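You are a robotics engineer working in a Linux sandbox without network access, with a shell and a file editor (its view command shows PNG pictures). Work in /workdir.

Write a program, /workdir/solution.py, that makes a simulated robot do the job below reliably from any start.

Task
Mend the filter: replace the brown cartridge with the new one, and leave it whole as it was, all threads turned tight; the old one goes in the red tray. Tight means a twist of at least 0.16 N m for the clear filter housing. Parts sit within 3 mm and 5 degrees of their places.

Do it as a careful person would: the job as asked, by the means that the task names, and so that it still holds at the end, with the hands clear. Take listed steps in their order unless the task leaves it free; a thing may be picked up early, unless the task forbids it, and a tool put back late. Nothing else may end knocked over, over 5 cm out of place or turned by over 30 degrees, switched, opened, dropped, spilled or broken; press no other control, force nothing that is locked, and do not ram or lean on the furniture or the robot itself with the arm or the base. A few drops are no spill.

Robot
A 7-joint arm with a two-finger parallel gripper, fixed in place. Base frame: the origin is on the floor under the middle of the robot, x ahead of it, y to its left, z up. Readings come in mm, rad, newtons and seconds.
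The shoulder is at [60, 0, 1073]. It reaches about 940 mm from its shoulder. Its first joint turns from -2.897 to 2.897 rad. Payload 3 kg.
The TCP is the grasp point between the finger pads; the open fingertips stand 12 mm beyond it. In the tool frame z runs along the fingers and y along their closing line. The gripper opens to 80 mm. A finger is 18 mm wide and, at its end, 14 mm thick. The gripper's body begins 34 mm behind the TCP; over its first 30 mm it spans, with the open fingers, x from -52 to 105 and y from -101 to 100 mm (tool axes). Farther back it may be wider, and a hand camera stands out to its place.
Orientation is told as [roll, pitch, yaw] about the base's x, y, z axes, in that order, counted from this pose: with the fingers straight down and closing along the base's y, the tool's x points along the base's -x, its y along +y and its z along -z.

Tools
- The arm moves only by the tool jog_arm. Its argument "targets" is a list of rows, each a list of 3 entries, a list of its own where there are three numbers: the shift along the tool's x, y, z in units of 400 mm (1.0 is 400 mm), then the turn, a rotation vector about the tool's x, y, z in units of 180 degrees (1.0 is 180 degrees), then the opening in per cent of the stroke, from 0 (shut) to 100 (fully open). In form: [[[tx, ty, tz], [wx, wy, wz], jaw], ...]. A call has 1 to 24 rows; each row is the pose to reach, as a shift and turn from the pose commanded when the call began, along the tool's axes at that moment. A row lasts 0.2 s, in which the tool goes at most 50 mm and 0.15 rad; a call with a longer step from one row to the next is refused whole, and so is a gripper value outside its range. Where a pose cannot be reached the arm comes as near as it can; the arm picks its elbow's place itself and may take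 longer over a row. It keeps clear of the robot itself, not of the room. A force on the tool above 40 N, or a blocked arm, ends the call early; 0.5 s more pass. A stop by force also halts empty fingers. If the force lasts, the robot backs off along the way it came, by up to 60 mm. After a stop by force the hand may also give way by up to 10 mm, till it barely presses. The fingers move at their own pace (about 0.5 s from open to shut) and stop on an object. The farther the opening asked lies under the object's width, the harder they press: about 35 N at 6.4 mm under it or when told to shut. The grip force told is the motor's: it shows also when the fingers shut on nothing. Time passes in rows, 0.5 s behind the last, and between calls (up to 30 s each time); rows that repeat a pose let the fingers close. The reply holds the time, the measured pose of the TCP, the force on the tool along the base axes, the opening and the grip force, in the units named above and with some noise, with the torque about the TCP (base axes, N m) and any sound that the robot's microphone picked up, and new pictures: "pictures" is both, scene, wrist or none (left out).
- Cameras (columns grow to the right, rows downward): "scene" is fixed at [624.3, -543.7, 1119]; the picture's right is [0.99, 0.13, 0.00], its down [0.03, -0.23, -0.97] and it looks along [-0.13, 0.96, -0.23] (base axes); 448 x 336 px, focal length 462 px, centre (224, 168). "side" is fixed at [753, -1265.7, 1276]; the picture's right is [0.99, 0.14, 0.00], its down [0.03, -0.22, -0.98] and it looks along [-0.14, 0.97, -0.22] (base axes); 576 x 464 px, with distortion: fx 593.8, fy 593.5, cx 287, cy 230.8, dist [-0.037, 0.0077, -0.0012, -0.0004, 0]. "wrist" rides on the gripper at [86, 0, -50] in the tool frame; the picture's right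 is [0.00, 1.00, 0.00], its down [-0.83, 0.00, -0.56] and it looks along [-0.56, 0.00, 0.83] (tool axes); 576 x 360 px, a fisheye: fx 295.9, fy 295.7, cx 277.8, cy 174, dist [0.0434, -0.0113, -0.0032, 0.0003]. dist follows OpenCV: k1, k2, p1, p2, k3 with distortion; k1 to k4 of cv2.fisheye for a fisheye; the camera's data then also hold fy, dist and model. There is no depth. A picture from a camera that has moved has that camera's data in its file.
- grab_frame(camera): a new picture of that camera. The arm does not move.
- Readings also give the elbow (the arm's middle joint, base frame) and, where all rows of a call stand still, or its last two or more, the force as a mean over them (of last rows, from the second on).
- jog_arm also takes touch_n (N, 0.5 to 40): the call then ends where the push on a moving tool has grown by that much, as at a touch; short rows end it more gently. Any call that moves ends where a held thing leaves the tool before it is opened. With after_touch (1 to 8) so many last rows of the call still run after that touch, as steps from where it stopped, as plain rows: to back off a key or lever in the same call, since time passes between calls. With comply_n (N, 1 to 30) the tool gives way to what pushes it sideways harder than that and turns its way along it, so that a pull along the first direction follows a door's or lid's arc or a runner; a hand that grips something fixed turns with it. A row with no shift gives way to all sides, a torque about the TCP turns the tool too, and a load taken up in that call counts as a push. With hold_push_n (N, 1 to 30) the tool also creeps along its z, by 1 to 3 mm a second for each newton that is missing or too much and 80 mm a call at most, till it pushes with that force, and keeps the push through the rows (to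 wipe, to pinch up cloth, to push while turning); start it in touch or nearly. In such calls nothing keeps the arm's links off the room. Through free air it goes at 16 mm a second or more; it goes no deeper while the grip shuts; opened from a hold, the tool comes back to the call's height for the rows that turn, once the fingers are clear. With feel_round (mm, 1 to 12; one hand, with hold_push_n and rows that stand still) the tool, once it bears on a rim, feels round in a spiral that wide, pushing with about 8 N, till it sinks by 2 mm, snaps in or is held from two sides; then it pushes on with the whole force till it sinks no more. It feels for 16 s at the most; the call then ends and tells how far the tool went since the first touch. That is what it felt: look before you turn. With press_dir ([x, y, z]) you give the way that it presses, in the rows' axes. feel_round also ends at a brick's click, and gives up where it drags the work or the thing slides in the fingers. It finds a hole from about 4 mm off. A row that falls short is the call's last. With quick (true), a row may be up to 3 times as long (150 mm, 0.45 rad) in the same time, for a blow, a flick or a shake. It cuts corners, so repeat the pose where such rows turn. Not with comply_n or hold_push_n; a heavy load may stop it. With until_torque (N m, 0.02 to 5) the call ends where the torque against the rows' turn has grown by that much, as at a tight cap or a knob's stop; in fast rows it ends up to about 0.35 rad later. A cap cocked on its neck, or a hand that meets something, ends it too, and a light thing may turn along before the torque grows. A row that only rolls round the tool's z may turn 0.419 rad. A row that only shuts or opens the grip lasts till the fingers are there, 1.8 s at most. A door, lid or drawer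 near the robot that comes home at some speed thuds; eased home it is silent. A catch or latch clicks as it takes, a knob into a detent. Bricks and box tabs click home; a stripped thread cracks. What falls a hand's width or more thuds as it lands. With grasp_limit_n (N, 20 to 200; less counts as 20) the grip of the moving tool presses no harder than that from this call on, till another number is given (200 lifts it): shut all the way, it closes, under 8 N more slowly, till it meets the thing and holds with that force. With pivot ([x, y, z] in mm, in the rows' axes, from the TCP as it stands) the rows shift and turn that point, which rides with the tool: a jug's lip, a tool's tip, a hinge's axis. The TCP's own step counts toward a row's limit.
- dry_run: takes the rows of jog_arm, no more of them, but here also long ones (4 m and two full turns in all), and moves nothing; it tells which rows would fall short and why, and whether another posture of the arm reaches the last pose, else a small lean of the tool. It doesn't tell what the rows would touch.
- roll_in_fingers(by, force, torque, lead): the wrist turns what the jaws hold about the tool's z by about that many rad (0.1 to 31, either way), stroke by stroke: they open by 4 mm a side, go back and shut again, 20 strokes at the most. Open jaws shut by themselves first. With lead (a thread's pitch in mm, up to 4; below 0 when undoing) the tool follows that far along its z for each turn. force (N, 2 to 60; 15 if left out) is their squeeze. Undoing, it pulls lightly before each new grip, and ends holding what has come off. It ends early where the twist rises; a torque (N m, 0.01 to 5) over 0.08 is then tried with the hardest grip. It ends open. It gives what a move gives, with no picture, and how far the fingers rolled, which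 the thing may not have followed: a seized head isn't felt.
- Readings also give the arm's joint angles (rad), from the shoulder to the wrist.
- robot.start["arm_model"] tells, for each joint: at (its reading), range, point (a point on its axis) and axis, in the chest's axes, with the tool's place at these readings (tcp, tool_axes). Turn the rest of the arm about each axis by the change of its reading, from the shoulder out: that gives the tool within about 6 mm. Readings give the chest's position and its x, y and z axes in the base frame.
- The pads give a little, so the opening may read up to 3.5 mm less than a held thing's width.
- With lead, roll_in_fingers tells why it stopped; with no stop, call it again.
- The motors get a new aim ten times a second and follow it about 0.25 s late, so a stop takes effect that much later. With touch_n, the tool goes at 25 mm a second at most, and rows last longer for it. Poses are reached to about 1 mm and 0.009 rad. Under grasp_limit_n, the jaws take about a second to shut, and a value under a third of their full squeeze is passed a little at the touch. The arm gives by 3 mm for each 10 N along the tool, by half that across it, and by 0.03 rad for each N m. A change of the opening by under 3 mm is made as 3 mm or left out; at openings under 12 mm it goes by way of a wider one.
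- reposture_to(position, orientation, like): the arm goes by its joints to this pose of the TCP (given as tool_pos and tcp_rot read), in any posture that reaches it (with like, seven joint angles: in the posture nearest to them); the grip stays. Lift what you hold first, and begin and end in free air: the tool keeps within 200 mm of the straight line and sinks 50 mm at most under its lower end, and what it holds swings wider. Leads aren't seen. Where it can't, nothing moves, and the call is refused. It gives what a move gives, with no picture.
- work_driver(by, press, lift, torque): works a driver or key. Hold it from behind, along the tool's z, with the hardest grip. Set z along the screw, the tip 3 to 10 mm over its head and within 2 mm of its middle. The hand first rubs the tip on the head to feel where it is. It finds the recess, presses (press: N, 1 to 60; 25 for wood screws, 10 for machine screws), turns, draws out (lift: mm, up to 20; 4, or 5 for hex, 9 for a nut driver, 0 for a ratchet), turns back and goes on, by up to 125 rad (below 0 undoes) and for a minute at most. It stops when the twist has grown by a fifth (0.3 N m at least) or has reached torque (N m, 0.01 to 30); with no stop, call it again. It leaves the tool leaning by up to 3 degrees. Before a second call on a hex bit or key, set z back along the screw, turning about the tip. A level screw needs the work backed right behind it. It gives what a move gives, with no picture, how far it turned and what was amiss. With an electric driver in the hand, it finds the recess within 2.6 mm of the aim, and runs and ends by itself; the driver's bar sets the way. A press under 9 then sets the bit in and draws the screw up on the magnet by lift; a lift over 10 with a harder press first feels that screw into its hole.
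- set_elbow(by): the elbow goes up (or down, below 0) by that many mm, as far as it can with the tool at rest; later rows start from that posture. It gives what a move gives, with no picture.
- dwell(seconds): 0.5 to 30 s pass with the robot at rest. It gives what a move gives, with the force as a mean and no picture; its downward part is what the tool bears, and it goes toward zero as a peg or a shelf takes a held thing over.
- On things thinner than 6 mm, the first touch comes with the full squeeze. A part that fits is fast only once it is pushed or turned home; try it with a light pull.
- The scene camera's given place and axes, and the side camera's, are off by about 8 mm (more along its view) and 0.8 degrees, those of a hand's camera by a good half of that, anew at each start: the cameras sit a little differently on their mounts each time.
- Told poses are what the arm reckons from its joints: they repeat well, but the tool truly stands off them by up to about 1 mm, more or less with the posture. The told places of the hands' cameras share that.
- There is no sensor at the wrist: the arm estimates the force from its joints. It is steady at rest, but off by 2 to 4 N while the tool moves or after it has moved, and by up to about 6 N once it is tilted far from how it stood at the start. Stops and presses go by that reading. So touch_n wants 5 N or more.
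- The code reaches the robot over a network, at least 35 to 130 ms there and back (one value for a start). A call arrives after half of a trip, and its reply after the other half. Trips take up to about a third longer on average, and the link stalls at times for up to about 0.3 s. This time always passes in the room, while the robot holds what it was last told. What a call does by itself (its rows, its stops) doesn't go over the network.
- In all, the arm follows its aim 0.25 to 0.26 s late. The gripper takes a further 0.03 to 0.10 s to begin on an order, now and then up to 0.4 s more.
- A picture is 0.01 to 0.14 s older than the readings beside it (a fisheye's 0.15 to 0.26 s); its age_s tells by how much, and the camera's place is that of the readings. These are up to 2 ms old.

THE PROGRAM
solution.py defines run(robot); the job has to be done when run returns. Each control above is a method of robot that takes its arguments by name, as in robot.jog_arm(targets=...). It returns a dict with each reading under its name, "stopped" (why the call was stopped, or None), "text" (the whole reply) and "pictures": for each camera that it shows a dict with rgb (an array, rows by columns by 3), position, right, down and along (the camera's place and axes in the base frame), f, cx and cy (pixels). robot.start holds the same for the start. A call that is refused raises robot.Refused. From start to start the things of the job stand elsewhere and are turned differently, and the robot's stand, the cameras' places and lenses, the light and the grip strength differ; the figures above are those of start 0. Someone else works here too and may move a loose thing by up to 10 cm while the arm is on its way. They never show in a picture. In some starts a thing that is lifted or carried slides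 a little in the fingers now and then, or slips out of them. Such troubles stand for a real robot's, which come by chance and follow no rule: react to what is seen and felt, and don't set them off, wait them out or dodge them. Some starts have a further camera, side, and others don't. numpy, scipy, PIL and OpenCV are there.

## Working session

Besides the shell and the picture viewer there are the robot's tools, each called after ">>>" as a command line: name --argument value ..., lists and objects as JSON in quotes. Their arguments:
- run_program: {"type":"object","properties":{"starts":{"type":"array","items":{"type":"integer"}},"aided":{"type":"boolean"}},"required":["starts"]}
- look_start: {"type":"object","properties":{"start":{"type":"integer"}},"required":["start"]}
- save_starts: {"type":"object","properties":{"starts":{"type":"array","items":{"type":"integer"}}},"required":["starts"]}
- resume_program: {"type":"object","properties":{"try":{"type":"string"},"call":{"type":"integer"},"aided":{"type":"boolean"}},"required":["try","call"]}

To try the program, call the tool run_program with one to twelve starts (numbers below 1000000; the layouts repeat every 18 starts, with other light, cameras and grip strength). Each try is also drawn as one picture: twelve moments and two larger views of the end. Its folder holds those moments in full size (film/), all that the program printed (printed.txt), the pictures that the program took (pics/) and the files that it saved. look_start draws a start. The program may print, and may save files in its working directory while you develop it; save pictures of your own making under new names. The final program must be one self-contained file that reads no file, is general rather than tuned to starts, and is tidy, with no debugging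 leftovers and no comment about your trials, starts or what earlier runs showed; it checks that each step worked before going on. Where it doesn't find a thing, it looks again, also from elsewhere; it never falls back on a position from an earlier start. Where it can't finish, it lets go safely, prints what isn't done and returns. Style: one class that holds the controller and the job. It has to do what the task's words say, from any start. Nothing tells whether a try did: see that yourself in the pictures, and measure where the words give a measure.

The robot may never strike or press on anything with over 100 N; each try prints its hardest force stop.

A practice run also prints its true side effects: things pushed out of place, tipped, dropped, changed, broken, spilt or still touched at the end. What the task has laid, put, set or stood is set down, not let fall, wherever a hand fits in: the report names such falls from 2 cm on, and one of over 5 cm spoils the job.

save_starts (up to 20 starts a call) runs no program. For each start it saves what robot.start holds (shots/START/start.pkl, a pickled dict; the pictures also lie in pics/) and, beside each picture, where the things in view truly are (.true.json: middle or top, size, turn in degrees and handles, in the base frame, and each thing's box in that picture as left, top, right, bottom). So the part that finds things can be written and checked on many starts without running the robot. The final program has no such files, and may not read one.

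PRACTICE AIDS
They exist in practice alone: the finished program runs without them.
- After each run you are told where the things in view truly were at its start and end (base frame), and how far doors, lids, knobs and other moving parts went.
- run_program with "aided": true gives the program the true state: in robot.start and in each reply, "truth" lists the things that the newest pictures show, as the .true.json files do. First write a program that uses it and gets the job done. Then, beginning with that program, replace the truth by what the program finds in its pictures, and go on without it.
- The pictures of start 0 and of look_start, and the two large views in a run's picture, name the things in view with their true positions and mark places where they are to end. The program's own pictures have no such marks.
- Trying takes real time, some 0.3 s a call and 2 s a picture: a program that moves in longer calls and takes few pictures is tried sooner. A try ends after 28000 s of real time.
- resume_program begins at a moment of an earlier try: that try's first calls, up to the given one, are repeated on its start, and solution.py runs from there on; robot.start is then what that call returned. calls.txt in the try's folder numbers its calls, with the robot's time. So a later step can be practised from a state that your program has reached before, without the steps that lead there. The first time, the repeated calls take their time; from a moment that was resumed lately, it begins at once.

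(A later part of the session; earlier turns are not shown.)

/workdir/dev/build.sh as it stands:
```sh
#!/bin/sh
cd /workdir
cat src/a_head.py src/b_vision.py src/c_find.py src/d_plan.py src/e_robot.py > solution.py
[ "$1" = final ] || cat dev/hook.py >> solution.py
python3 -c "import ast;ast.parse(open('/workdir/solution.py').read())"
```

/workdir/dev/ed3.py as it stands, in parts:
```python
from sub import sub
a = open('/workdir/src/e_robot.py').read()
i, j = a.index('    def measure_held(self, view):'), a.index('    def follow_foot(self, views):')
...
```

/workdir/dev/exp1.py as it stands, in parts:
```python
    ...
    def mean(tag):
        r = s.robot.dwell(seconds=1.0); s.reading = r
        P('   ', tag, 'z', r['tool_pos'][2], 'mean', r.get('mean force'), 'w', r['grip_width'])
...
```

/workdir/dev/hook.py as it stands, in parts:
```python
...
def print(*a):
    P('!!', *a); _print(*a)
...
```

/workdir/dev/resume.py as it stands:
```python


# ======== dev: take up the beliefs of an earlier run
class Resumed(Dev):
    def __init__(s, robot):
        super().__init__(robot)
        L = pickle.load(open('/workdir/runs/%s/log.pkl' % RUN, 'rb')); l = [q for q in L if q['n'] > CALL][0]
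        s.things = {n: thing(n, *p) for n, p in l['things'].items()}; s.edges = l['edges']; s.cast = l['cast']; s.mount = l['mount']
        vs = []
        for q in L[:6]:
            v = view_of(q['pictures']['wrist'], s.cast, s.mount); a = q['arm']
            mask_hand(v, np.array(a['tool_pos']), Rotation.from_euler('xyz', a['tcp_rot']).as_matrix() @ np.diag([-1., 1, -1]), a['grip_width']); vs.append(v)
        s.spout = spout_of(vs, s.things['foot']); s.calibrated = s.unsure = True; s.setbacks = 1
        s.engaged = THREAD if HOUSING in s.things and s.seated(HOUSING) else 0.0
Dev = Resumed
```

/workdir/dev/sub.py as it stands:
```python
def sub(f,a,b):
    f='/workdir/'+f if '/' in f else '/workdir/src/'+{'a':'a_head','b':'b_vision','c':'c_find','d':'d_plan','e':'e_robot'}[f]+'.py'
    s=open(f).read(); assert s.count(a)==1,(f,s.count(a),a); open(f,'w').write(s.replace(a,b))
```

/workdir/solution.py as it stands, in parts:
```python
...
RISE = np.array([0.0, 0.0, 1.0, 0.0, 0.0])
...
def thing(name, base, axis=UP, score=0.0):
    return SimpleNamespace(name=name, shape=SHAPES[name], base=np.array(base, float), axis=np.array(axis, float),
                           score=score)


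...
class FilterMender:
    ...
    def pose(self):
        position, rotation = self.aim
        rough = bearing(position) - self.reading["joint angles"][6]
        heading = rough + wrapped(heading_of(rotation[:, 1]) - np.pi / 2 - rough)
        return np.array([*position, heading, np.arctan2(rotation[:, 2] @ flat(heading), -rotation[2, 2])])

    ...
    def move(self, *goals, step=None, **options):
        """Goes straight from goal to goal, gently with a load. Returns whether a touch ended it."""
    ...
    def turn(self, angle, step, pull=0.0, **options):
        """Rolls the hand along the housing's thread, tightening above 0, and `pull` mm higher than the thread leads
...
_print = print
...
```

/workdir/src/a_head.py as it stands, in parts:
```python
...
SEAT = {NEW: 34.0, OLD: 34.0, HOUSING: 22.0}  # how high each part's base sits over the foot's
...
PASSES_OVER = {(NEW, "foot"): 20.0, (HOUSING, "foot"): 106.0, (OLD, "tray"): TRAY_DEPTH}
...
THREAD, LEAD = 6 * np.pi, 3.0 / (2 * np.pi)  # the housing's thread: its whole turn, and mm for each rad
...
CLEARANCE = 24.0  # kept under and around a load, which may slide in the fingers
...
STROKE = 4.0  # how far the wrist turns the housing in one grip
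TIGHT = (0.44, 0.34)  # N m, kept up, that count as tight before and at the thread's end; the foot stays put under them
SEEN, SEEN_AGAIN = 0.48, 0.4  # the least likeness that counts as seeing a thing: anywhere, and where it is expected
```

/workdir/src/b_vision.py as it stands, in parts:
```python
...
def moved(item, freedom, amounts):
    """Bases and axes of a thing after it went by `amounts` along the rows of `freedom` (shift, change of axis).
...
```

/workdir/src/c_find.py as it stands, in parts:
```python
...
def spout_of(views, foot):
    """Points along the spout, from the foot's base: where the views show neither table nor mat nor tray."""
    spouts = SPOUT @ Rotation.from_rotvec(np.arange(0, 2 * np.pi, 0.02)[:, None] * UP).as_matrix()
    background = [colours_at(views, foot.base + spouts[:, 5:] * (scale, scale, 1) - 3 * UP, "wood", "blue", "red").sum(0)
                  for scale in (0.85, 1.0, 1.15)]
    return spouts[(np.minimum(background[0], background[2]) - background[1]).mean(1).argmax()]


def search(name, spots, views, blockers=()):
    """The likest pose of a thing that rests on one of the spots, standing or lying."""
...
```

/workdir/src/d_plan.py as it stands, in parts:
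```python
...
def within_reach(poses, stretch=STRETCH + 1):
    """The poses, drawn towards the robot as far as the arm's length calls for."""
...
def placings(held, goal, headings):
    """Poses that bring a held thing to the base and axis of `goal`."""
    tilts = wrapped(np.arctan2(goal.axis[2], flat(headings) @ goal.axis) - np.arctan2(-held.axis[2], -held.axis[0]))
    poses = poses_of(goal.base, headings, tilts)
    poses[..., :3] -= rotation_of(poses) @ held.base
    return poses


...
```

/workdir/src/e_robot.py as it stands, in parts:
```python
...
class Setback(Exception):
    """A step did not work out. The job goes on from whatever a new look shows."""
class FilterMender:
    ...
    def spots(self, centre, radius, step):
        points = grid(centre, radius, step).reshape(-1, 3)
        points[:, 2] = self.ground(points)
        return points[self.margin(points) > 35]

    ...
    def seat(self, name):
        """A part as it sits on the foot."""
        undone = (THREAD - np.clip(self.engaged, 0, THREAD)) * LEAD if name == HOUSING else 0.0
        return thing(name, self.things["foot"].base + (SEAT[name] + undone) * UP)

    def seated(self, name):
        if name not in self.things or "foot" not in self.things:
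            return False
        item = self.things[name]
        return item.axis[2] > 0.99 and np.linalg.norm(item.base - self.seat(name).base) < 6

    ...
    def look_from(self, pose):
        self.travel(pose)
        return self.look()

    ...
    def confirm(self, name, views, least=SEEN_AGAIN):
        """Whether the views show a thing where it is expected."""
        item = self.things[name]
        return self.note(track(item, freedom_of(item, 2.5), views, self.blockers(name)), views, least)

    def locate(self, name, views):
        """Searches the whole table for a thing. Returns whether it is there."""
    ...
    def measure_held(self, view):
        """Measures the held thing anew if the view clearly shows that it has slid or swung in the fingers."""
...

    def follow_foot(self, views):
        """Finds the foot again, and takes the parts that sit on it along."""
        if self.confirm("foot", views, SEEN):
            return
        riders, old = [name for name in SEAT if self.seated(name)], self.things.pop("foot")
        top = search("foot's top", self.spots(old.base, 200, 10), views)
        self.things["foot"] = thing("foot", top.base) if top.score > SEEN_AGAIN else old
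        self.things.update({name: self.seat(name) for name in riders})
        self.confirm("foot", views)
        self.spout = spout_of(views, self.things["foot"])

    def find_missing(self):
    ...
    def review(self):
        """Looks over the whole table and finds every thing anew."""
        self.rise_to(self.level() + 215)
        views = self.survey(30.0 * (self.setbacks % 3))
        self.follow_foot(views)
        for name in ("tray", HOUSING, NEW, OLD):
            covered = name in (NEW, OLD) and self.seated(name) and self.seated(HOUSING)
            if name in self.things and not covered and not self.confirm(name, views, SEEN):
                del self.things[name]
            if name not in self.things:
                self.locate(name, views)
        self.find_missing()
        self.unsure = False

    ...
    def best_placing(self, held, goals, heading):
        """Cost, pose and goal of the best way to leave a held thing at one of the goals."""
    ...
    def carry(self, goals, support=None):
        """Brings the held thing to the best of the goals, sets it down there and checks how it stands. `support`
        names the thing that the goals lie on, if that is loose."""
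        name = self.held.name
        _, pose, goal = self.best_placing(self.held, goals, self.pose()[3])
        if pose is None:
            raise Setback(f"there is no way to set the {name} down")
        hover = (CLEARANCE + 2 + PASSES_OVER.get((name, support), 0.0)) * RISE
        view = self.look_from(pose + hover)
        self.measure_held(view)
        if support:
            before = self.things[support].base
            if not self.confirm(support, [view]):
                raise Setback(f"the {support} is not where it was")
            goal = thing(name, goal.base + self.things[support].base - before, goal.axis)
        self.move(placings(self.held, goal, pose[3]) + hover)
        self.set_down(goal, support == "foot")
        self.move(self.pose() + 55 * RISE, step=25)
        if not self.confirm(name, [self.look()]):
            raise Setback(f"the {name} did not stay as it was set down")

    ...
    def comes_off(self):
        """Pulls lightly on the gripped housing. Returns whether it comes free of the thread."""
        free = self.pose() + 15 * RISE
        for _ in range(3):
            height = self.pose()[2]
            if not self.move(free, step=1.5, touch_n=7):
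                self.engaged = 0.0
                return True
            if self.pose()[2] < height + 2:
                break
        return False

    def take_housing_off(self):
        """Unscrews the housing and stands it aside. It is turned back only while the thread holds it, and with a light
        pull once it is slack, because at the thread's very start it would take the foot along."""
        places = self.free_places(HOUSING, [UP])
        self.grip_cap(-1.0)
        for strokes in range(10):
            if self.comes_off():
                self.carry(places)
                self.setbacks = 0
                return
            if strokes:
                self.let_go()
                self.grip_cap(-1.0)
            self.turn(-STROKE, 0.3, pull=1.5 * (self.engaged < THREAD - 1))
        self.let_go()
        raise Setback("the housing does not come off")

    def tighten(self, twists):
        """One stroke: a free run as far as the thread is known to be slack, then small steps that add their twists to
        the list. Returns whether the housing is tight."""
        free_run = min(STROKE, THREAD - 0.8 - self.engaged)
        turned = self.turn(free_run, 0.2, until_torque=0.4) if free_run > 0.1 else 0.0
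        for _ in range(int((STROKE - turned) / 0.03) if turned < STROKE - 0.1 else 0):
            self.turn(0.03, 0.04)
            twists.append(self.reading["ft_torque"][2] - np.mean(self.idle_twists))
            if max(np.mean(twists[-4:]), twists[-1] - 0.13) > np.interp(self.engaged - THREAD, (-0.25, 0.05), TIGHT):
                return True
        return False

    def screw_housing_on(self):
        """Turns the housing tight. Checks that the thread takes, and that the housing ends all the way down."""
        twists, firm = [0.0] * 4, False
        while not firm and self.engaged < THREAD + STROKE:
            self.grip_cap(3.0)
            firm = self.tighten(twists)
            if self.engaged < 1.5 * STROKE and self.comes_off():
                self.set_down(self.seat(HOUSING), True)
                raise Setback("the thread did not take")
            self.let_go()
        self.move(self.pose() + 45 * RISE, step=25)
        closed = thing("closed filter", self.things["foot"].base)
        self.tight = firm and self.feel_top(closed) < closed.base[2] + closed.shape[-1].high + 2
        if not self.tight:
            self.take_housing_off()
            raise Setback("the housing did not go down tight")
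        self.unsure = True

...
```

```bash
cd /workdir/dev && cat res.sh; sed -n 105,115p ../runs/038_start220/calls.txt | cut -c1-200; ./build.sh; cat >> ../solution.py <<'EOF'

def run(robot):
    m = FilterMender(robot); m.opening = 0.0
    m.things['foot'] = thing('foot', np.array([470.4, 434.0, 738.3]))
    def rep(tag, pic=True):
        r = m.reading; t = ''
        if pic:
            tr = robot.grab_frame(camera='scene')['truth']
            t = [(x['name'][-7:], x['centre'][2], x.get('yaw')) for x in tr if 'centre' in x and ('foot' in x['name'] or 'housing' in x['name'])]
        _print(tag, r['tool_pos'], r['tcp_rot'][2], r['contact_force'], r['ft_torque'][2], r['grip_width'], (r['stopped'] or '')[:30], t)
    rep('start')
    z0 = m.pose()
    for k in range(3):
        m.move(z0 + 15 * RISE, step=1.5, touch_n=7); rep('pull %d' % k)
        if not m.reading['stopped']: return
    for k in range(4):
        m.turn(-0.15, 0.1); rep('turn')
        m.move(m.pose() + 15 * RISE, step=1.5, touch_n=7); rep('pull %d' % k)
        if not m.reading['stopped']: return
EOF
```

```text
#!/bin/sh
cd /workdir; dev/build.sh; cat dev/resume.py >> solution.py; echo "RUN, CALL = '$1', $2" >> solution.py
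105 200.0 s jog_arm
106 200.0 s grab_frame
107 201.0 s jog_arm
108 202.0 s jog_arm
109 203.4 s jog_arm
110 204.6 s jog_arm
111 208.1 s jog_arm
112 211.1 s jog_arm
113 216.2 s jog_arm
114 221.1 s jog_arm
115 222.7 s jog_arm
```

>>> resume_program --try "038_start220" --call 109 --aided true

```text
start 220: the program ran to its end; ended at 208 s after 5 calls; force stops 0; side effects: tap filter housing is still touched; picture: runs/039_start220/film.png
truly, at the start (base frame, mm): new cartridge middle [383.0, 599.0, 789.0], turned 90.0 degrees; clear filter housing middle [470.0, 435.0, 830.0], turned -45.0 degrees; brown cartridge middle [470.0, 435.0, 823.0], turned -45.0 degrees; red tray top [615.0, 297.0, 742.0], turned -45.0 degrees; filter foot middle [482.0, 429.0, 771.0], turned -45.0 degrees; blue filter mat middle [474.0, 438.0, 734.0], turned -45.0 degrees; red tray middle [615.0, 297.0, 753.0], turned -45.0 degrees
truly, at the end (base frame, mm): new cartridge middle [383.0, 599.0, 789.0], turned 90.0 degrees; clear filter housing middle [469.0, 434.0, 853.0], turned 23.0 degrees; brown cartridge middle [470.0, 434.0, 823.0], turned -45.0 degrees; red tray top [615.0, 297.0, 742.0], turned -45.0 degrees; filter foot middle [482.0, 429.0, 771.0], turned -45.0 degrees; blue filter mat middle [474.0, 438.0, 734.0], turned -45.0 degrees; red tray middle [615.0, 297.0, 753.0], turned -45.0 degrees; tap filter leaflet middle [601.0, 754.0, 863.0], turned -35.0 degrees
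start [470.9, 434.6, 895.5] -0.181 [0.0, 2.7, -0.4] 0.08 56.9  [('housing', 839.0, 23.0), ('er foot', 771.0, -45.0)]
pull 0 [471.1, 434.4, 895.5] -0.181 [1.3, 1.0, 0.4] 0.08 56.9 stopped in row 4: the force on [('housing', 839.0, 23.0), ('er foot', 771.0, -45.0)]
pull 1 [470.2, 433.9, 910.2] -0.182 [-0.9, -0.4, -1.0] -0.28 56.9  [('housing', 853.0, 23.0), ('er foot', 771.0, -45.0)]
```

```bash
cd /workdir/dev && cat > exp_head.py <<'EOF'

def run(robot):
    m = FilterMender(robot); m.opening = 0.0
    m.things['foot'] = thing('foot', np.array([470.4, 434.0, 738.3]))
    def rep(tag, pic=True):
        r = m.reading; t = ''
        if pic:
            tr = robot.grab_frame(camera='scene')['truth']
            t = [(x['name'][-7:], x['centre'], x.get('yaw'), x.get('tilt')) for x in tr if 'centre' in x and ('foot' in x['name'] or 'housing' in x['name'])]
        _print(tag, r['tool_pos'], r['tcp_rot'], r['contact_force'], r['ft_torque'][2], r['grip_width'], (r['stopped'] or '')[:18], t, r['text'][-90:] if 'hear' in r['text'] else '')
    def raw(dz, ang=0., n=3, **o):
        f = np.linspace(0, 1, n + 1)[1:]
        m.reading = robot.jog_arm(targets=[[[0, 0, -dz * k / 400], [0, 0, ang * k / np.pi], 0] for k in f], **o)
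    rep('start')
EOF
./build.sh; cat exp_head.py >> ../solution.py; cat >> ../solution.py <<'EOF'
    for k in range(12):
        raw(0.5); rep('up %.1f' % (0.5 * k + 0.5), k % 3 == 2)
EOF
```

```text
(no output)
```

>>> resume_program --try "038_start220" --call 109 --aided true

```text
start 220: the program ran to its end; ended at 218 s after 17 calls; force stops 0; side effects: tap filter housing is still touched; picture: runs/040_start220/film.png
truly, at the start (base frame, mm): new cartridge middle [383.0, 599.0, 789.0], turned 90.0 degrees; clear filter housing middle [470.0, 435.0, 830.0], turned -45.0 degrees; brown cartridge middle [470.0, 435.0, 823.0], turned -45.0 degrees; red tray top [615.0, 297.0, 742.0], turned -45.0 degrees; filter foot middle [482.0, 429.0, 771.0], turned -45.0 degrees; blue filter mat middle [474.0, 438.0, 734.0], turned -45.0 degrees; red tray middle [615.0, 297.0, 753.0], turned -45.0 degrees
truly, at the end (base frame, mm): new cartridge middle [382.0, 599.0, 789.0], turned 90.0 degrees; clear filter housing middle [470.0, 434.0, 844.0], turned 23.0 degrees; brown cartridge middle [470.0, 434.0, 823.0], turned -45.0 degrees; red tray top [615.0, 297.0, 742.0], turned -45.0 degrees; filter foot middle [482.0, 429.0, 771.0], turned -45.0 degrees; blue filter mat middle [474.0, 438.0, 734.0], turned -45.0 degrees; red tray middle [615.0, 297.0, 753.0], turned -45.0 degrees; tap filter leaflet middle [601.0, 754.0, 863.0], turned -35.0 degrees
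start [470.9, 434.6, 895.5] [-0.002, 0.0, -0.181] [0.0, 2.7, -0.4] 0.08 56.9  [('housing', [470.0, 434.0, 839.0], 23.0, 0), ('er foot', [482.0, 429.0, 771.0], -45.0, 0)] 
up 0.5 [470.8, 434.5, 895.5] [-0.002, 0.0, -0.181] [2.7, 4.8, -0.6] 0.12 56.9   
up 1.0 [470.8, 434.4, 895.5] [-0.002, 0.0, -0.181] [2.4, 4.2, -0.5] 0.1 56.9   
up 1.5 [470.8, 434.3, 897.4] [-0.002, 0.002, -0.181] [-2.3, 0.1, -1.7] 0.12 56.9  [('housing', [470.0, 434.0, 841.0], 23.0, 0), ('er foot', [482.0, 429.0, 771.0], -45.0, 0)] 
up 2.0 [470.6, 434.4, 896.9] [-0.002, 0.002, -0.181] [-2.2, 0.1, -1.7] 0.12 56.9   
up 2.5 [470.6, 434.4, 897.7] [-0.002, 0.002, -0.181] [-2.5, 0.8, -2.4] 0.1 56.9   
up 3.0 [470.7, 434.0, 898.4] [-0.002, 0.002, -0.181] [-1.3, 0.9, -1.6] 0.15 56.9  [('housing', [470.0, 434.0, 842.0], 23.0, 0), ('er foot', [482.0, 429.0, 771.0], -45.0, 0)] 
up 3.5 [470.7, 434.1, 898.3] [-0.002, 0.002, -0.181] [-1.2, 0.9, -1.5] 0.16 56.9   
up 4.0 [470.8, 434.0, 898.9] [-0.002, 0.002, -0.181] [-0.9, 0.7, -1.6] 0.21 56.9   
up 4.5 [470.7, 433.9, 899.8] [-0.002, 0.002, -0.181] [-1.0, 0.4, -2.4] 0.17 56.9  [('housing', [470.0, 434.0, 843.0], 23.0, 0), ('er foot', [482.0, 429.0, 771.0], -45.0, 0)] 
up 5.0 [470.6, 433.9, 900.2] [-0.002, 0.002, -0.181] [-1.8, 0.3, -2.5] 0.16 56.9   
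up 5.5 [470.6, 433.9, 900.1] [-0.002, 0.002, -0.181] [-1.7, 0.2, -2.4] 0.16 56.9   
up 6.0 [470.7, 434.0, 900.9] [-0.002, 0.002, -0.181] [-1.9, -0.5, -1.1] 0.18 56.9  [('housing', [470.0, 434.0, 844.0], 23.0, 0), ('er foot', [482.0, 429.0, 771.0], -45.0, 0)]
```

```bash
cd /workdir/dev && ./build.sh; cat exp_head.py >> ../solution.py; cat >> ../solution.py <<'EOF'
    raw(1.5, 0, 1); rep('pull 1.5')
    for k in range(8):
        raw(0.24, -0.5, 2); rep('turn %.1f' % (0.5 * k + 0.5))
EOF
```

```text
(no output)
```

>>> resume_program --try "038_start220" --call 110 --aided true

```text
start 220: the program ran to its end; ended at 214 s after 19 calls; force stops 0; side effects: tap filter housing is still touched; picture: runs/041_start220/film.png
truly, at the start (base frame, mm): new cartridge middle [383.0, 599.0, 789.0], turned 90.0 degrees; clear filter housing middle [470.0, 435.0, 830.0], turned -45.0 degrees; brown cartridge middle [470.0, 435.0, 823.0], turned -45.0 degrees; red tray top [615.0, 297.0, 742.0], turned -45.0 degrees; filter foot middle [482.0, 429.0, 771.0], turned -45.0 degrees; blue filter mat middle [474.0, 438.0, 734.0], turned -45.0 degrees; red tray middle [615.0, 297.0, 753.0], turned -45.0 degrees
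truly, at the end (base frame, mm): new cartridge middle [383.0, 599.0, 789.0], turned 90.0 degrees; clear filter housing middle [470.0, 433.0, 839.0], turned -122.0 degrees; brown cartridge middle [471.0, 433.0, 823.0], turned -25.0 degrees; red tray top [615.0, 297.0, 742.0], turned -45.0 degrees; filter foot middle [484.0, 432.0, 771.0], turned -24.0 degrees; blue filter mat middle [474.0, 438.0, 734.0], turned -45.0 degrees; red tray middle [615.0, 297.0, 753.0], turned -45.0 degrees; tap filter leaflet middle [601.0, 754.0, 863.0], turned -35.0 degrees
start [470.9, 434.6, 895.5] [-0.003, 0.0, -0.181] [0.9, 1.0, -0.6] 0.09 56.9 stopped in row 3:  [('housing', [470.0, 434.0, 839.0], 23.0, 0), ('er foot', [482.0, 429.0, 771.0], -45.0, 0)] 
pull 1.5 [470.9, 434.6, 895.5] [-0.002, 0.002, -0.181] [0.6, 2.9, -2.8] 0.05 56.9  [('housing', [470.0, 434.0, 839.0], 23.0, 0), ('er foot', [482.0, 429.0, 771.0], -45.0, 0)] 
turn 0.5 [471.3, 432.9, 895.1] [0.002, 0.002, 0.293] [0.3, -1.6, -6.0] -0.7 57.6  [('housing', [471.0, 433.0, 839.0], 45.0, 0), ('er foot', [484.0, 432.0, 771.0], -24.0, 0)] 
turn 1.0 [470.1, 433.8, 897.5] [0.0, 0.002, 0.813] [-1.0, -0.7, -0.3] 0.02 57.8  [('housing', [471.0, 434.0, 839.0], 66.0, 1), ('er foot', [484.0, 432.0, 771.0], -24.0, 0)] 
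turn 1.5 [470.5, 433.0, 897.7] [0.007, 0.0, 1.316] [-1.2, -0.7, -1.1] 0.14 57.8  [('housing', [470.0, 434.0, 839.0], 95.0, 1), ('er foot', [484.0, 432.0, 771.0], -24.0, 0)] 
turn 2.0 [470.9, 433.3, 897.8] [0.007, 0.002, 1.82] [-0.8, -1.7, -0.7] 0.0 57.8  [('housing', [471.0, 434.0, 839.0], 124.0, 1), ('er foot', [484.0, 432.0, 771.0], -24.0, 0)] 
turn 2.5 [470.6, 433.3, 897.8] [0.007, 0.001, 2.316] [-1.0, -2.5, -1.6] 0.16 57.8  [('housing', [470.0, 434.0, 839.0], 152.0, 1), ('er foot', [484.0, 432.0, 771.0], -24.0, 0)] 
turn 3.0 [470.4, 433.5, 897.8] [0.009, 0.002, 2.819] [1.4, -3.3, -1.8] 0.0 57.8  [('housing', [470.0, 434.0, 839.0], -179.0, 1), ('er foot', [484.0, 432.0, 771.0], -24.0, 0)] 
turn 3.5 [470.7, 432.8, 897.9] [0.005, -0.002, -2.962] [-0.4, -3.6, -2.3] 0.14 57.8  [('housing', [470.0, 433.0, 839.0], -150.0, 1), ('er foot', [484.0, 432.0, 771.0], -24.0, 0)] 
turn 4.0 [470.9, 433.1, 898.0] [0.005, -0.005, -2.465] [0.8, -1.7, -2.4] -0.04 57.8  [('housing', [470.0, 433.0, 839.0], -122.0, 1), ('er foot', [484.0, 432.0, 771.0], -24.0, 0)]
```

```bash
cd /workdir/dev && ./build.sh; cat exp_head.py >> ../solution.py; cat >> ../solution.py <<'EOF'
    for k in range(12):
        raw(1.0); rep('up %.1f' % (k + 1.0), k % 2 == 1)
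EOF
```

```text
(no output)
```

>>> resume_program --try "038_start220" --call 37 --aided true

```text
start 220: the program ran to its end; ended at 82 s after 19 calls; force stops 0; side effects: tap filter housing is still touched; picture: runs/042_start220/film.png
truly, at the start (base frame, mm): new cartridge middle [383.0, 599.0, 789.0], turned 90.0 degrees; clear filter housing middle [470.0, 435.0, 830.0], turned -45.0 degrees; brown cartridge middle [470.0, 435.0, 823.0], turned -45.0 degrees; red tray top [615.0, 297.0, 742.0], turned -45.0 degrees; filter foot middle [482.0, 429.0, 771.0], turned -45.0 degrees; blue filter mat middle [474.0, 438.0, 734.0], turned -45.0 degrees; red tray middle [615.0, 297.0, 753.0], turned -45.0 degrees
truly, at the end (base frame, mm): new cartridge middle [382.0, 599.0, 789.0], turned 90.0 degrees; clear filter housing middle [470.0, 434.0, 834.0], turned -45.0 degrees; brown cartridge middle [470.0, 434.0, 828.0], turned -45.0 degrees; red tray top [615.0, 297.0, 742.0], turned -45.0 degrees; filter foot middle [482.0, 428.0, 775.0], turned -45.0 degrees; blue filter mat middle [474.0, 438.0, 734.0], turned -45.0 degrees; red tray middle [615.0, 297.0, 753.0], turned -45.0 degrees; tap filter leaflet middle [601.0, 754.0, 863.0], turned -35.0 degrees
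start [470.6, 435.0, 886.4] [0.0, -0.002, -0.18] [1.7, 3.5, -1.9] -0.06 57.0  [('housing', [470.0, 435.0, 830.0], -45.0, 0), ('er foot', [482.0, 429.0, 771.0], -45.0, 0)] 
up 1.0 [470.5, 434.9, 886.4] [0.0, -0.002, -0.18] [2.2, 4.1, -1.9] -0.04 57.0   
up 2.0 [470.5, 434.9, 886.4] [0.0, -0.002, -0.18] [0.4, 2.9, -3.0] -0.07 57.0  [('housing', [470.0, 435.0, 830.0], -45.0, 0), ('er foot', [482.0, 429.0, 771.0], -45.0, 0)] 
up 3.0 [470.5, 434.9, 886.4] [0.0, -0.002, -0.18] [0.8, 3.4, -5.0] -0.07 57.0   
up 4.0 [470.5, 434.8, 886.4] [0.0, -0.002, -0.18] [1.3, 3.9, -7.1] -0.05 57.0  [('housing', [470.0, 435.0, 830.0], -45.0, 0), ('er foot', [482.0, 429.0, 771.0], -45.0, 0)] 
up 5.0 [470.4, 434.7, 886.4] [0.0, -0.002, -0.18] [1.8, 4.4, -9.2] -0.06 57.0   
up 6.0 [470.3, 434.5, 886.5] [0.0, -0.002, -0.18] [2.3, 4.9, -11.3] -0.03 57.0  [('housing', [470.0, 434.0, 830.0], -45.0, 0), ('er foot', [482.0, 429.0, 771.0], -45.0, 0)] 
up 7.0 [469.8, 434.0, 886.6] [0.002, -0.002, -0.18] [2.3, 4.9, -13.0] -0.01 57.0   
up 8.0 [469.5, 433.7, 886.6] [0.0, -0.002, -0.181] [3.6, 3.7, -15.1] -0.03 57.0  [('housing', [469.0, 434.0, 830.0], -45.0, 0), ('er foot', [482.0, 428.0, 771.0], -45.0, 0)] 
up 9.0 [469.4, 433.2, 886.3] [-0.002, 0.0, -0.181] [1.5, 3.1, -16.2] -0.01 57.0   
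up 10.0 [469.1, 432.7, 886.4] [-0.004, 0.002, -0.18] [1.0, 0.2, -22.0] 0.06 57.0  [('housing', [469.0, 433.0, 830.0], -45.0, 0), ('er foot', [481.0, 427.0, 771.0], -45.0, 0)] 
up 11.0 [470.1, 433.7, 889.5] [-0.002, 0.0, -0.18] [-0.6, -1.6, -25.6] 0.12 57.0   
up 12.0 [470.1, 433.7, 890.9] [-0.002, 0.0, -0.18] [-0.3, 0.0, -26.7] 0.06 57.0  [('housing', [470.0, 434.0, 834.0], -45.0, 0), ('er foot', [482.0, 428.0, 775.0], -45.0, 0)]
```

```bash
cd /workdir/dev && python3 - <<'EOF'
import re,glob,numpy as np
np.set_printoptions(precision=2,suppress=True,linewidth=220)
S={'tray':[],'foot':[]}; H=[]
for d in sorted(glob.glob('/workdir/runs/0*_start*/trace.txt')):
    run=d.split('/')[3]
    if int(run[:3])<24: continue
    L=[l for l in open(d) if not l.startswith('  #')]
    for i,l in enumerate(L):
        m=re.match(r'> carry (tray|foot)',l)
        if m and i+2<len(L):
            n=re.match(r'\s+note (\w+) p\d+ (tray|foot) \[.*?\] \[.*?\] ([\d.]+)',L[i+2])
            if n: S[n.group(2)].append((float(n.group(3)),run))
        m=re.match(r'\s+lowered ([-\d.]+)',l)
        if m and abs(float(m.group(1)))>6: H.append((run,float(m.group(1))))
for k,v in S.items(): print(k,len(v),sorted(v)[:16])
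print(H)
EOF
grep -n "def track" -A14 ../src/b_vision.py; grep -n "def freedom_of" -A22 ../src/b_vision.py; grep -v "^  #" ../runs/038_start214/trace.txt | cut -c1-190 | sed -n 18,75p
```

```text
tray 97 [(0.16, '038_start217'), (0.3, '038_start220'), (0.37, '038_start210'), (0.38, '038_start215'), (0.47, '038_start212'), (0.63, '025_start17'), (0.97, '025_start110'), (0.97, '031_start139'), (0.97, '038_start211'), (0.99, '027_start157'), (0.99, '027_start175'), (0.99, '028_start157'), (1.0, '024_start100'), (1.0, '024_start101'), (1.0, '024_start102'), (1.0, '024_start103')]
foot 164 [(0.21, '038_start213'), (0.5, '025_start115'), (0.69, '031_start206'), (0.71, '038_start210'), (0.72, '028_start135'), (0.73, '036_start28'), (0.74, '024_start101'), (0.74, '025_start117'), (0.74, '025_start118'), (0.74, '031_start171'), (0.74, '038_start210'), (0.75, '037_start25'), (0.76, '038_start213'), (0.78, '027_start135'), (0.78, '033_start203'), (0.79, '025_start118')]
[('025_start118', 106.3), ('025_start118', 105.5), ('025_start118', 106.6), ('025_start118', 105.7), ('025_start118', 106.2), ('025_start118', 106.6), ('026_start110', 6.2), ('027_start153', 11.8), ('027_start158', 7.5), ('027_start175', 24.3), ('036_start25', 9.9), ('037_start139', 25.1), ('038_start215', 13.7), ('038_start215', 14.2)]
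297:def track(item, freedom, views, blockers=()):
298-    """The likest pose near a thing's own; looks three times as far if there is no good match close by."""
299-    near = climb(item, freedom, views, (5, 4, 3, 2.5), blockers)
300-    if near.score > 0.7:
301-        return near
302-    far = climb(item, 3 * freedom, views, (9, 7, 6, 5, 4, 3, 2.5), blockers, 300)
303-    return far if far.score > near.score + 0.1 else near
304-
305-
306-def edges_near(item, view, reach, blockers):
307-    """Points of a thing's outline, their normals in the picture, the edges found within `reach` pixels of them,
308-    and how far each is to be trusted."""
309-    offsets = np.arange(-reach - 2, reach + 2.1, 0.5)
310-    found = []
311-    for colour, points, normals, depth in outline(item.shape, item.base[None], item.axis[None], view.eye, 12):
73:def freedom_of(item, across, height=0.3):
74-    """The ways in which a thing at rest may be off, one row for each, scaled by how much."""
75-    rows = [[across, 0, 0, 0, 0, 0], [0, across, 0, 0, 0, 0], [0, 0, height, 0, 0, 0]]
76-    if not stands(item):
77-        side = unit(np.cross(UP, item.axis))
78-        if isinstance(item.shape, Plate):
79-            rows.append([0, 0, 0, *(side * 2 * across / item.shape.length)])
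80-        else:
81-            rows[2][2] = max(height, across / 2)
82-            rows += [[0, 0, 0, *(side * across / 40)], [0, 0, 0, *(np.cross(item.axis, side) * across / 70)]]
83-    return np.array(rows, float)
84-
85-
86-# ---------------------------------------------------------------- pictures
87-
88-def mounted(view, mount):
89-    """Place and axes of a view's camera, corrected by the six numbers of its mount."""
90-    return view.told_eye + view.told_axes @ mount[:3], view.told_axes @ Rotation.from_rotvec(mount[3:]).as_matrix()
91-
92-
93-def project(view, points, camera=None):
94-    eye, axes = camera or (view.eye, view.axes)
95-    local = (points - eye) @ axes
   note True p7 housing [507.56 399.48 829.9 ] [0. 0. 1.] 0.89 true [506.0, 400.0, 830.0] tilt 0 yaw -45.0
   note True p8 housing [507.83 399.64 829.93] [0. 0. 1.] 0.94 true [506.0, 400.0, 830.0] tilt 0 yaw -45.0
> carry cpu 15
   held p9 housing [  0.25   0.13 125.66] [-0. -0. -1.] -> [  0.25   0.13 125.66] [-0. -0. -1.] [422.54 553.08 833.74] true [422.0, 553.0, 833.0] tilt 0 yaw 22.0
   lowered 0.4
   note True p10 housing [425.53 553.77 807.91] [0. 0. 1.] 0.80 true [423.0, 554.0, 807.0] tilt 0 yaw 23.0
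> bin_old cpu 15
> approach brown cartridge cpu 15
   note True p11 brown cartridge [508.76 400.69 824.14] [0. 0. 1.] 0.94 true [506.0, 400.0, 823.0] tilt 0 yaw -45.0
   note True p12 brown cartridge [508.54 400.28 824.18] [0. 0. 1.] 0.99 true [506.0, 400.0, 823.0] tilt 0 yaw -45.0
> carry tray cpu 15
   held p13 brown cartridge [-0.17  0.24 83.42] [ 0. -0. -1.] -> [-0.17  0.24 83.42] [ 0. -0. -1.] [651.49 259.77 845.88] true [650.0, 259.0, 841.0] tilt 0 yaw -48.0
   note True p13 tray [651.53 260.34 768.57] [0.71 0.71 0.  ] 1.00 true [651.0, 262.0, 753.0] tilt 0 yaw -45.0
   lowered 4.4
   note True p14 brown cartridge [641.19 271.4  794.04] [0. 0. 1.] 0.77 true [639.0, 271.0, 793.0] tilt 0 yaw -52.0
> fit_part new cartridge cpu 16
> approach new cartridge cpu 16
   note True p15 new cartridge [368.6  437.42 790.31] [0. 0. 1.] 0.79 true [366.0, 436.0, 789.0] tilt 0 yaw -103.0
   note True p16 new cartridge [367.75 437.25 790.13] [0. 0. 1.] 0.86 true [366.0, 436.0, 789.0] tilt 0 yaw -103.0
> carry foot cpu 16
   held p17 new cartridge [-0.35  0.4  82.77] [ 0. -0. -1.] -> [-0.35  0.4  82.77] [ 0. -0. -1.] [506.78 399.86 870.13] true [505.0, 399.0, 870.0] tilt 0 yaw -101.0
   note True p17 foot [508.46 400.92 765.53] [0. 0. 1.] 1.00 true [518.0, 394.0, 771.0] tilt 0 yaw -45.0
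   lowered -0.1
   note True p18 new cartridge [509.38 401.15 823.88] [0. 0. 1.] 0.83 true [507.0, 400.0, 823.0] tilt 0 yaw -102.0
!! SHIFTED ['housing'] [ 61.05 -56.07   0.  ]
> fit_part housing cpu 17
> approach housing cpu 17
   note True p19 housing [462.58 474.46 807.7 ] [0. 0. 1.] 0.44 true [423.0, 554.0, 807.0] tilt 0 yaw 23.0
!! Setback: the housing is not where it was.
> review cpu 17
   note True p22 foot [508.54 399.81 765.46] [0. 0. 1.] 0.95 true [518.0, 394.0, 771.0] tilt 0 yaw -45.0
   note True p22 tray [652.18 260.31 768.44] [0.71 0.71 0.  ] 0.97 true [651.0, 262.0, 753.0] tilt 0 yaw -45.0
   note False p22 housing [461.06 468.31 807.61] [0. 0. 1.] 0.10 true [423.0, 554.0, 807.0] tilt 0 yaw 23.0
> locate housing cpu 18
   note True p22 housing [425.03 553.86 807.93] [0. 0. 1.] 0.86 true [423.0, 554.0, 807.0] tilt 0 yaw 23.0
   note True p22 new cartridge [508.97 400.41 823.56] [0. 0. 1.] 0.63 true [507.0, 400.0, 823.0] tilt 0 yaw -102.0
   note True p22 brown cartridge [641.49 270.31 794.16] [0. 0. 1.] 0.72 true [639.0, 271.0, 793.0] tilt 0 yaw -52.0
> tell_ends housing cpu 25
   note True p23 housing [424.64 553.58 807.92] [0. 0. 1.] 0.79 true [423.0, 554.0, 807.0] tilt 0 yaw 23.0
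   ends housing [424.64 553.58 807.92] [0. 0. 1.] 0.79 true [423.0, 554.0, 807.0] tilt 0 yaw 23.0
> fit_part housing cpu 26
> approach housing cpu 26
   note True p24 housing [425.39 554.2  807.94] [0. 0. 1.] 0.89 true [423.0, 554.0, 807.0] tilt 0 yaw 23.0
   note True p25 housing [425.15 554.33 807.79] [0. 0. 1.] 0.92 true [423.0, 554.0, 807.0] tilt 0 yaw 23.0
> carry foot cpu 26
   held p26 housing [ -1.24   0.66 126.2 ] [ 0.01 -0.   -1.  ] -> [ -1.24   0.66 126.2 ] [ 0.01 -0.   -1.  ] [508.96 400.03 970.49] true [507.0, 398.0, 970.0] tilt 0 yaw 22.0
   note True p26 foot [508.22 400.23 765.56] [0. 0. 1.] 0.80 true [519.0, 394.0, 771.0] tilt 0 yaw -45.0
   lowered -0.0
   note True p27 housing [508.43 400.27 839.08] [0. 0. 1.] 0.87 true [506.0, 400.0, 839.0] tilt 0 yaw 22.0
> screw_housing_on cpu 27
> approach housing cpu 27
   note True p28 housing [508.69 400.14 839.16] [0. 0. 1.] 0.87 true [506.0, 400.0, 839.0] tilt 0 yaw 22.0
   note True p29 housing [508.51 400.12 839.16] [0. 0. 1.] 0.92 true [506.0, 400.0, 839.0] tilt 0 yaw 22.0
   top 899.3 seen 899.5621102701949
> review cpu 28
   note True p32 foot [509.38 399.69 765.57] [0. 0. 1.] 0.99 true [519.0, 394.0, 771.0] tilt 0 yaw -46.0
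   note True p32 tray [652.79 260.06 768.33] [0.71 0.71 0.  ] 0.95 true [651.0, 262.0, 753.0] tilt 0 yaw -45.0
   note True p32 housing [509.4  399.5  830.18] [-0.01 -0.    1.  ] 0.85 true [507.0, 400.0, 830.0] tilt 0 yaw 28.0
```

```bash
cd /workdir/dev && python3 tz.py 38; awk '/^> screw_housing_on/{f=1} f' ../runs/038_start214/trace.txt | sed -e 's/ q \[.*elb \[[^]]*\]//' | cut -c1-170 | grep -v "pic\|note" | sed -n 8,50p
```

```text
038_start210  L12 t 450 open  0.06±0.07 last4  0.05 after  0.00 first6  0.05 n 29 dyaw   -1 [0.26 0.31 0.25 0.26 0.25 0.24 0.3  0.28 0.21 0.94]
038_start211  L13 t 484 open  0.16±0.06 last4  0.25 after  0.17 first6  0.16 n 28 dyaw   -1 [0.37 0.32 0.32 0.41 0.37 0.29 0.47 0.31 0.37 0.71]
038_start212  L14 t 415 open -0.13±0.06 last4 -0.12 after -0.13 first6 -0.17 n 28 dyaw    0 [0.17 0.24 0.22 0.24 0.31 0.22 0.14 0.04 0.   0.61]
038_start213  L15 t 479 open  0.13±0.09 last4  0.10 after -0.05 first6  0.02 n 72 dyaw   -1 [0.21 0.34 0.35 0.28 0.31 0.27 0.29 0.47 0.19 0.72]
038_start214  L16 t 490 open -0.18±0.10 last4 -0.18 after -0.14 first6 -0.12 n125 dyaw   -1 [0.09 0.11 0.12 0.08 0.14 0.18 0.26 0.24 0.31 0.32]
038_start215  L17 t 475 open  0.10±0.07 last4  0.07 after  0.10 first6  0.11 n 29 dyaw   -1 [0.27 0.32 0.36 0.37 0.37 0.36 0.32 0.36 0.44 0.6 ]
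038_start216  L 0 t 375 open  0.19±0.06 last4  0.17 after  0.22 first6  0.23 n 28 dyaw   -1 [0.36 0.38 0.39 0.44 0.46 0.43 0.43 0.42 0.43 0.76]
038_start217  L 1 t 423 open -0.03±0.08 last4 -0.08 after -0.03 first6  0.00 n 30 dyaw   -1 [0.22 0.14 0.11 0.1  0.18 0.09 0.15 0.17 0.38 0.72]
038_start218  L 2 t 402 open -0.00±0.10 last4 -0.13 after -0.06 first6 -0.01 n 40 dyaw   -4 [0.15 0.16 0.23 0.27 0.23 0.26 0.25 0.23 0.24 0.77]
038_start219  L 3 t 401 open  0.06±0.10 last4  0.04 after -0.02 first6 -0.03 n 28 dyaw    0 [0.34 0.35 0.36 0.39 0.33 0.38 0.41 0.23 0.35 0.63]
038_start220  L 4 t 469 open  0.07±0.09 last4  0.10 after  0.02 first6  0.12 n 32 dyaw  164 [0.35 0.36 0.24 0.22 0.17 0.15 0.06 0.13 0.54 0.76]
038_start221  L 5 t 388 open  0.16±0.06 last4  0.12 after  0.05 first6  0.15 n 28 dyaw    0 [0.31 0.36 0.38 0.44 0.4  0.41 0.43 0.4  0.41 0.83]
  #164 t294.4 n1  [509.0, 400.2, 895.9] [-0.004, 0.002, -2.556] F [-1.0, 1.6, 1.8] Tz -0.07 w 79.9  
  #166 t295.5 n2 {'touch_n': 9} [509.1, 400.3, 895.9] [0.004, -0.001, -2.557] F [-1.0, 1.6, 0.7] Tz -0.09 w 79.9  
  #167 t296.5 n2  [507.8, 400.1, 895.8] [0.004, -0.001, -2.557] F [-0.7, 1.6, 0.6] Tz -0.13 w 79.9  
  #168 t297.8 n3  [507.6, 400.4, 895.9] [0.004, 0.0, -2.555] F [-0.6, 1.2, 0.8] Tz -0.11 w 56.9  
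  #169 t303.6 n22 {'until_torque': 0.4} [506.4, 400.2, 894.1] [0.0, -0.002, -0.27] F [-3.7, 3.0, 2.7] Tz -0.03 w 56.9  
  #170 t305.2 n12 {'touch_n': 7} [506.5, 400.2, 894.1] [0.0, -0.002, -0.27] F [-1.3, 2.0, 1.8] Tz -0.04 w 56.9 stopped in row 5: the force on the tool changed by as much 
  #171 t306.6 n3  [508.0, 400.2, 893.9] [0.0, -0.002, -0.272] F [1.2, 1.9, 0.5] Tz 0.0 w 79.9  
  #172 t309.4 n11  [507.8, 399.9, 893.4] [0.002, 0.002, -2.546] F [-0.1, 1.9, 0.0] Tz -0.19 w 79.9  
  #173 t310.4 n2  [508.4, 399.8, 893.7] [0.0, 0.002, -2.555] F [0.0, 1.3, -0.4] Tz -0.18 w 79.9  
  #174 t311.8 n3  [508.0, 400.2, 893.8] [0.0, 0.002, -2.553] F [0.3, 4.3, -0.5] Tz -0.21 w 57.5  
  #175 t319.1 n22 {'until_torque': 0.4} [507.0, 400.1, 891.9] [-0.002, 0.002, -0.274] F [-3.7, 1.1, 1.6] Tz -0.15 w 57.5  
  #176 t320.5 n3  [508.1, 399.7, 891.9] [-0.002, 0.002, -0.274] F [-1.4, 0.4, 1.3] Tz -0.13 w 80.0  
  #177 t323.3 n11  [508.2, 399.6, 891.9] [0.002, 0.0, -2.548] F [-0.6, -0.7, 1.0] Tz -0.19 w 80.0  
  #178 t324.2 n2  [508.1, 399.9, 891.9] [0.002, 0.002, -2.555] F [-0.8, -0.8, 1.3] Tz -0.21 w 80.0  
  #179 t325.7 n3  [508.1, 400.1, 892.2] [0.002, 0.002, -2.555] F [-1.0, -0.7, 1.2] Tz -0.22 w 57.8  
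  #180 t330.1 n22 {'until_torque': 0.4} [507.5, 399.6, 890.9] [0.0, 0.002, 1.316] F [0.9, 0.2, 1.3] Tz -0.02 w 57.8 stopped in row 14: the torque grew by the amount asked
  #181 t331.1 n2  [507.5, 399.6, 890.9] [0.0, 0.002, 1.29] F [0.5, 0.2, 1.8] Tz -0.07 w 57.8  
  #182 t332.1 n2  [507.5, 399.6, 890.9] [-0.002, 0.002, 1.259] F [1.4, -0.1, 1.4] Tz -0.05 w 57.8  
  #183 t333.0 n2  [507.5, 399.6, 890.9] [-0.002, 0.002, 1.227] F [1.1, 0.6, 1.1] Tz -0.08 w 57.8  
  #184 t334.0 n2  [507.5, 399.6, 890.8] [-0.002, 0.002, 1.199] F [0.4, 1.2, 1.0] Tz -0.17 w 57.8  
  #185 t335.0 n2  [507.5, 399.6, 890.8] [-0.002, 0.002, 1.171] F [0.4, 2.0, 1.2] Tz -0.17 w 57.8  
  #186 t335.9 n2  [507.5, 399.6, 890.8] [-0.002, 0.002, 1.14] F [0.0, 1.6, 1.1] Tz -0.18 w 57.8  
  #187 t336.9 n2  [507.4, 399.6, 890.8] [-0.002, 0.002, 1.106] F [-0.4, 1.6, 0.9] Tz -0.13 w 57.8  
  #188 t337.9 n2  [507.4, 399.6, 890.8] [-0.002, 0.001, 1.082] F [-1.4, 1.1, -0.1] Tz -0.14 w 57.8  
  #189 t338.9 n2  [507.4, 399.6, 890.8] [-0.002, 0.002, 1.051] F [-0.5, 1.1, 0.2] Tz -0.04 w 57.8  
  #190 t339.8 n2  [507.4, 399.6, 890.8] [-0.002, 0.002, 1.02] F [-1.2, 1.1, 0.0] Tz -0.04 w 57.8  
  #191 t340.8 n2  [507.4, 399.6, 890.7] [-0.002, 0.002, 0.99] F [-0.5, 1.5, 0.4] Tz -0.02 w 57.8  
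  #192 t341.8 n2  [507.4, 399.6, 890.7] [-0.002, 0.002, 0.96] F [-0.1, 2.8, 1.0] Tz -0.11 w 57.8  
  #193 t342.8 n2  [507.4, 399.6, 890.7] [-0.002, 0.002, 0.929] F [1.3, 2.7, 1.1] Tz -0.13 w 57.8  
  #194 t343.7 n2  [507.4, 399.6, 890.7] [-0.002, 0.001, 0.896] F [0.6, 2.0, 1.4] Tz -0.16 w 57.8  
  #195 t344.7 n2  [507.4, 399.6, 890.7] [-0.002, 0.0, 0.869] F [0.9, 1.5, 1.2] Tz -0.07 w 57.8  
  #196 t345.7 n2  [507.3, 399.6, 890.7] [-0.002, 0.0, 0.841] F [0.6, 1.3, 0.6] Tz -0.01 w 57.8  
  #197 t346.6 n2  [507.3, 399.6, 890.7] [-0.002, 0.0, 0.808] F [1.9, 1.0, 0.1] Tz -0.1 w 57.8  
  #198 t347.6 n2  [507.3, 399.6, 890.7] [-0.001, 0.0, 0.78] F [1.5, 1.0, 0.0] Tz -0.07 w 57.8  
  #199 t348.6 n2  [507.3, 399.6, 890.6] [-0.002, 0.0, 0.75] F [1.1, 2.0, -0.6] Tz -0.07 w 57.8  
  #200 t349.6 n2  [507.3, 399.6, 890.6] [-0.002, 0.0, 0.721] F [1.2, 2.7, -0.6] Tz -0.07 w 57.8  
  #201 t350.5 n2  [507.3, 399.6, 890.6] [-0.002, 0.0, 0.689] F [0.5, 2.6, -0.8] Tz 0.02 w 57.8  
  #202 t351.5 n2  [507.3, 399.7, 890.6] [-0.002, 0.0, 0.658] F [1.2, 1.7, 0.5] Tz 0.05 w 57.8  
  #203 t352.7 n2  [507.3, 399.7, 890.6] [-0.002, 0.0, 0.627] F [1.6, 1.6, 0.2] Tz -0.06 w 57.8  
  #204 t353.7 n2  [507.3, 399.7, 890.6] [-0.002, 0.0, 0.595] F [1.1, 1.6, 0.3] Tz -0.03 w 57.8  
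  #205 t354.7 n2  [507.3, 399.7, 890.6] [-0.002, 0.0, 0.569] F [0.8, 1.8, 0.5] Tz -0.04 w 57.8  
  #206 t355.8 n2  [507.2, 399.7, 890.5] [-0.002, 0.0, 0.537] F [-0.6, 1.3, 0.9] Tz 0.02 w 57.8  
  #207 t356.8 n2  [507.2, 399.7, 890.5] [-0.002, 0.0, 0.508] F [-0.3, 0.9, 0.7] Tz 0.11 w 57.8  
```

```bash
cd /workdir/dev && python3 - <<'EOF'
from sub import sub
s=open('/workdir/src/e_robot.py').read()
a=s.index('    def tighten(self, twists):'); b=s.index('    def screw_housing_on(self):')
s=s[:a]+'''    def tighten(self, twists):
        """One stroke: free runs where the thread is known and felt to be slack, and small steps that add their twists to
        the list. Returns whether the housing is tight."""
        end = self.engaged + STROKE
        for _ in range(40):
            free_run = min(end, THREAD - 0.8) - self.engaged
            if free_run > 0.1 and max(twists[-3:]) < 0.2:
                self.turn(free_run, 0.2, until_torque=0.4)
            for _ in range(4):
                if self.engaged > end - 0.1:
                    return False
                self.turn(0.03, 0.04)
                twists.append(self.reading["ft_torque"][2] - np.mean(self.idle_twists))
                if max(np.mean(twists[-4:]), twists[-1] - 0.13) > np.interp(self.engaged - THREAD, (-0.25, 0.05), TIGHT):
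                    return True
        return False

'''+s[b:]
open('/workdir/src/e_robot.py','w').write(s)
sub('e','if not self.move(free, step=1.5, touch_n=7):','if not self.move(free, step=1.5, touch_n=11):')
sub('e','''        """Unscrews the housing and stands it aside. It is turned back only while the thread holds it, and with a light
        pull once it is slack, because at the thread's very start it would take the foot along."""''',
'''        """Unscrews the housing and stands it aside. At the thread's very start it would take the foot along, so there it
        is turned with a light pull, and no farther than the twist allows."""''')
sub('e','for strokes in range(10):','for strokes in range(12):')
sub('e','''            self.turn(-STROKE, 0.3, pull=1.5 * (self.engaged < THREAD - 1))
''','''            if self.engaged > STROKE + 1:
                self.turn(-STROKE, 0.3)
            else:
                self.turn(-np.clip(abs(self.engaged) + 0.4, 0, STROKE), 0.2, pull=4.0, until_torque=0.35)
''')
sub('e','''        name = self.held.name
        _, pose, goal = self.best_placing(self.held, goals, self.pose()[3])
        if pose is None:
            raise Setback(f"there is no way to set the {name} down")
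        hover = (CLEARANCE + 2 + PASSES_OVER.get((name, support), 0.0)) * RISE
        view = self.look_from(pose + hover)
        self.measure_held(view)
        if support:
            before = self.things[support].base
            if not self.confirm(support, [view]):
                raise Setback(f"the {support} is not where it was")
            goal = thing(name, goal.base + self.things[support].base - before, goal.axis)
        self.move(placings(self.held, goal, pose[3]) + hover)
''','''        name = self.held.name
        hover = (CLEARANCE + 2 + PASSES_OVER.get((name, support), 0.0)) * RISE
        for _ in range(4):
            _, pose, goal = self.best_placing(self.held, goals, self.pose()[3])
            if pose is None:
                raise Setback(f"there is no way to set the {name} down")
            view = self.look_from(pose + hover)
            self.measure_held(view)
            shift = self.follow(support, view) if support else np.zeros(3)
            goals = [goal := thing(name, goal.base + shift, goal.axis)]
            if np.linalg.norm(shift) < 10:
                break
        else:
            raise Setback(f"the {support}'s place can't be made out")
        self.move(placings(self.held, goal, pose[3]) + hover)
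''')
sub('e','''    def follow_foot(self, views):
        """Finds the foot again, and takes the parts that sit on it along."""
        if self.confirm("foot", views, SEEN):
            return
        riders, old = [name for name in SEAT if self.seated(name)], self.things.pop("foot")
        top = search("foot's top", self.spots(old.base, 200, 10), views)
        self.things["foot"] = thing("foot", top.base) if top.score > SEEN_AGAIN else old
        self.things.update({name: self.seat(name) for name in riders})
        self.confirm("foot", views)
        self.spout = spout_of(views, self.things["foot"])
''','''    def locate_foot(self, views):
        """Searches for the foot, and takes the parts that sit on it along. Returns whether it is seen."""
        riders, old = [name for name in SEAT if self.seated(name)], self.things.pop("foot")
        top = search("foot's top", self.spots(old.base, 200, 10), views)
        self.things["foot"] = thing("foot", top.base) if top.score > SEEN_AGAIN else old
        self.things.update({name: self.seat(name) for name in riders})
        seen = self.confirm("foot", views)
        self.spout = spout_of(views, self.things["foot"])
        return seen

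    def follow(self, name, view):
        """How far the foot or the tray has been moved. If the view doesn't show it in its place, looks from higher up."""
        before = self.things[name].base
        if not self.confirm(name, [view], SEEN_AGAIN if name == "foot" else 0.6):
            views = [view, self.look_from(within_reach(self.pose() + 100 * RISE))]
            if not (self.locate_foot(views) if name == "foot" else self.locate(name, views)):
                raise Setback(f"the {name} is not where it was")
        return self.things[name].base - before
''')
sub('e','''        self.follow_foot(views)
''','''        if not self.confirm("foot", views, SEEN):
            self.locate_foot(views)
''')
EOF
grep -n "def spots" -A5 ../src/e_robot.py; python3 -V
```

```text
162:    def spots(self, centre, radius, step):
163-        points = grid(centre, radius, step).reshape(-1, 3)
164-        points[:, 2] = self.ground(points)
165-        return points[self.margin(points) > 35]
166-
167-    def others(self, *names):
Python 3.13.15
```

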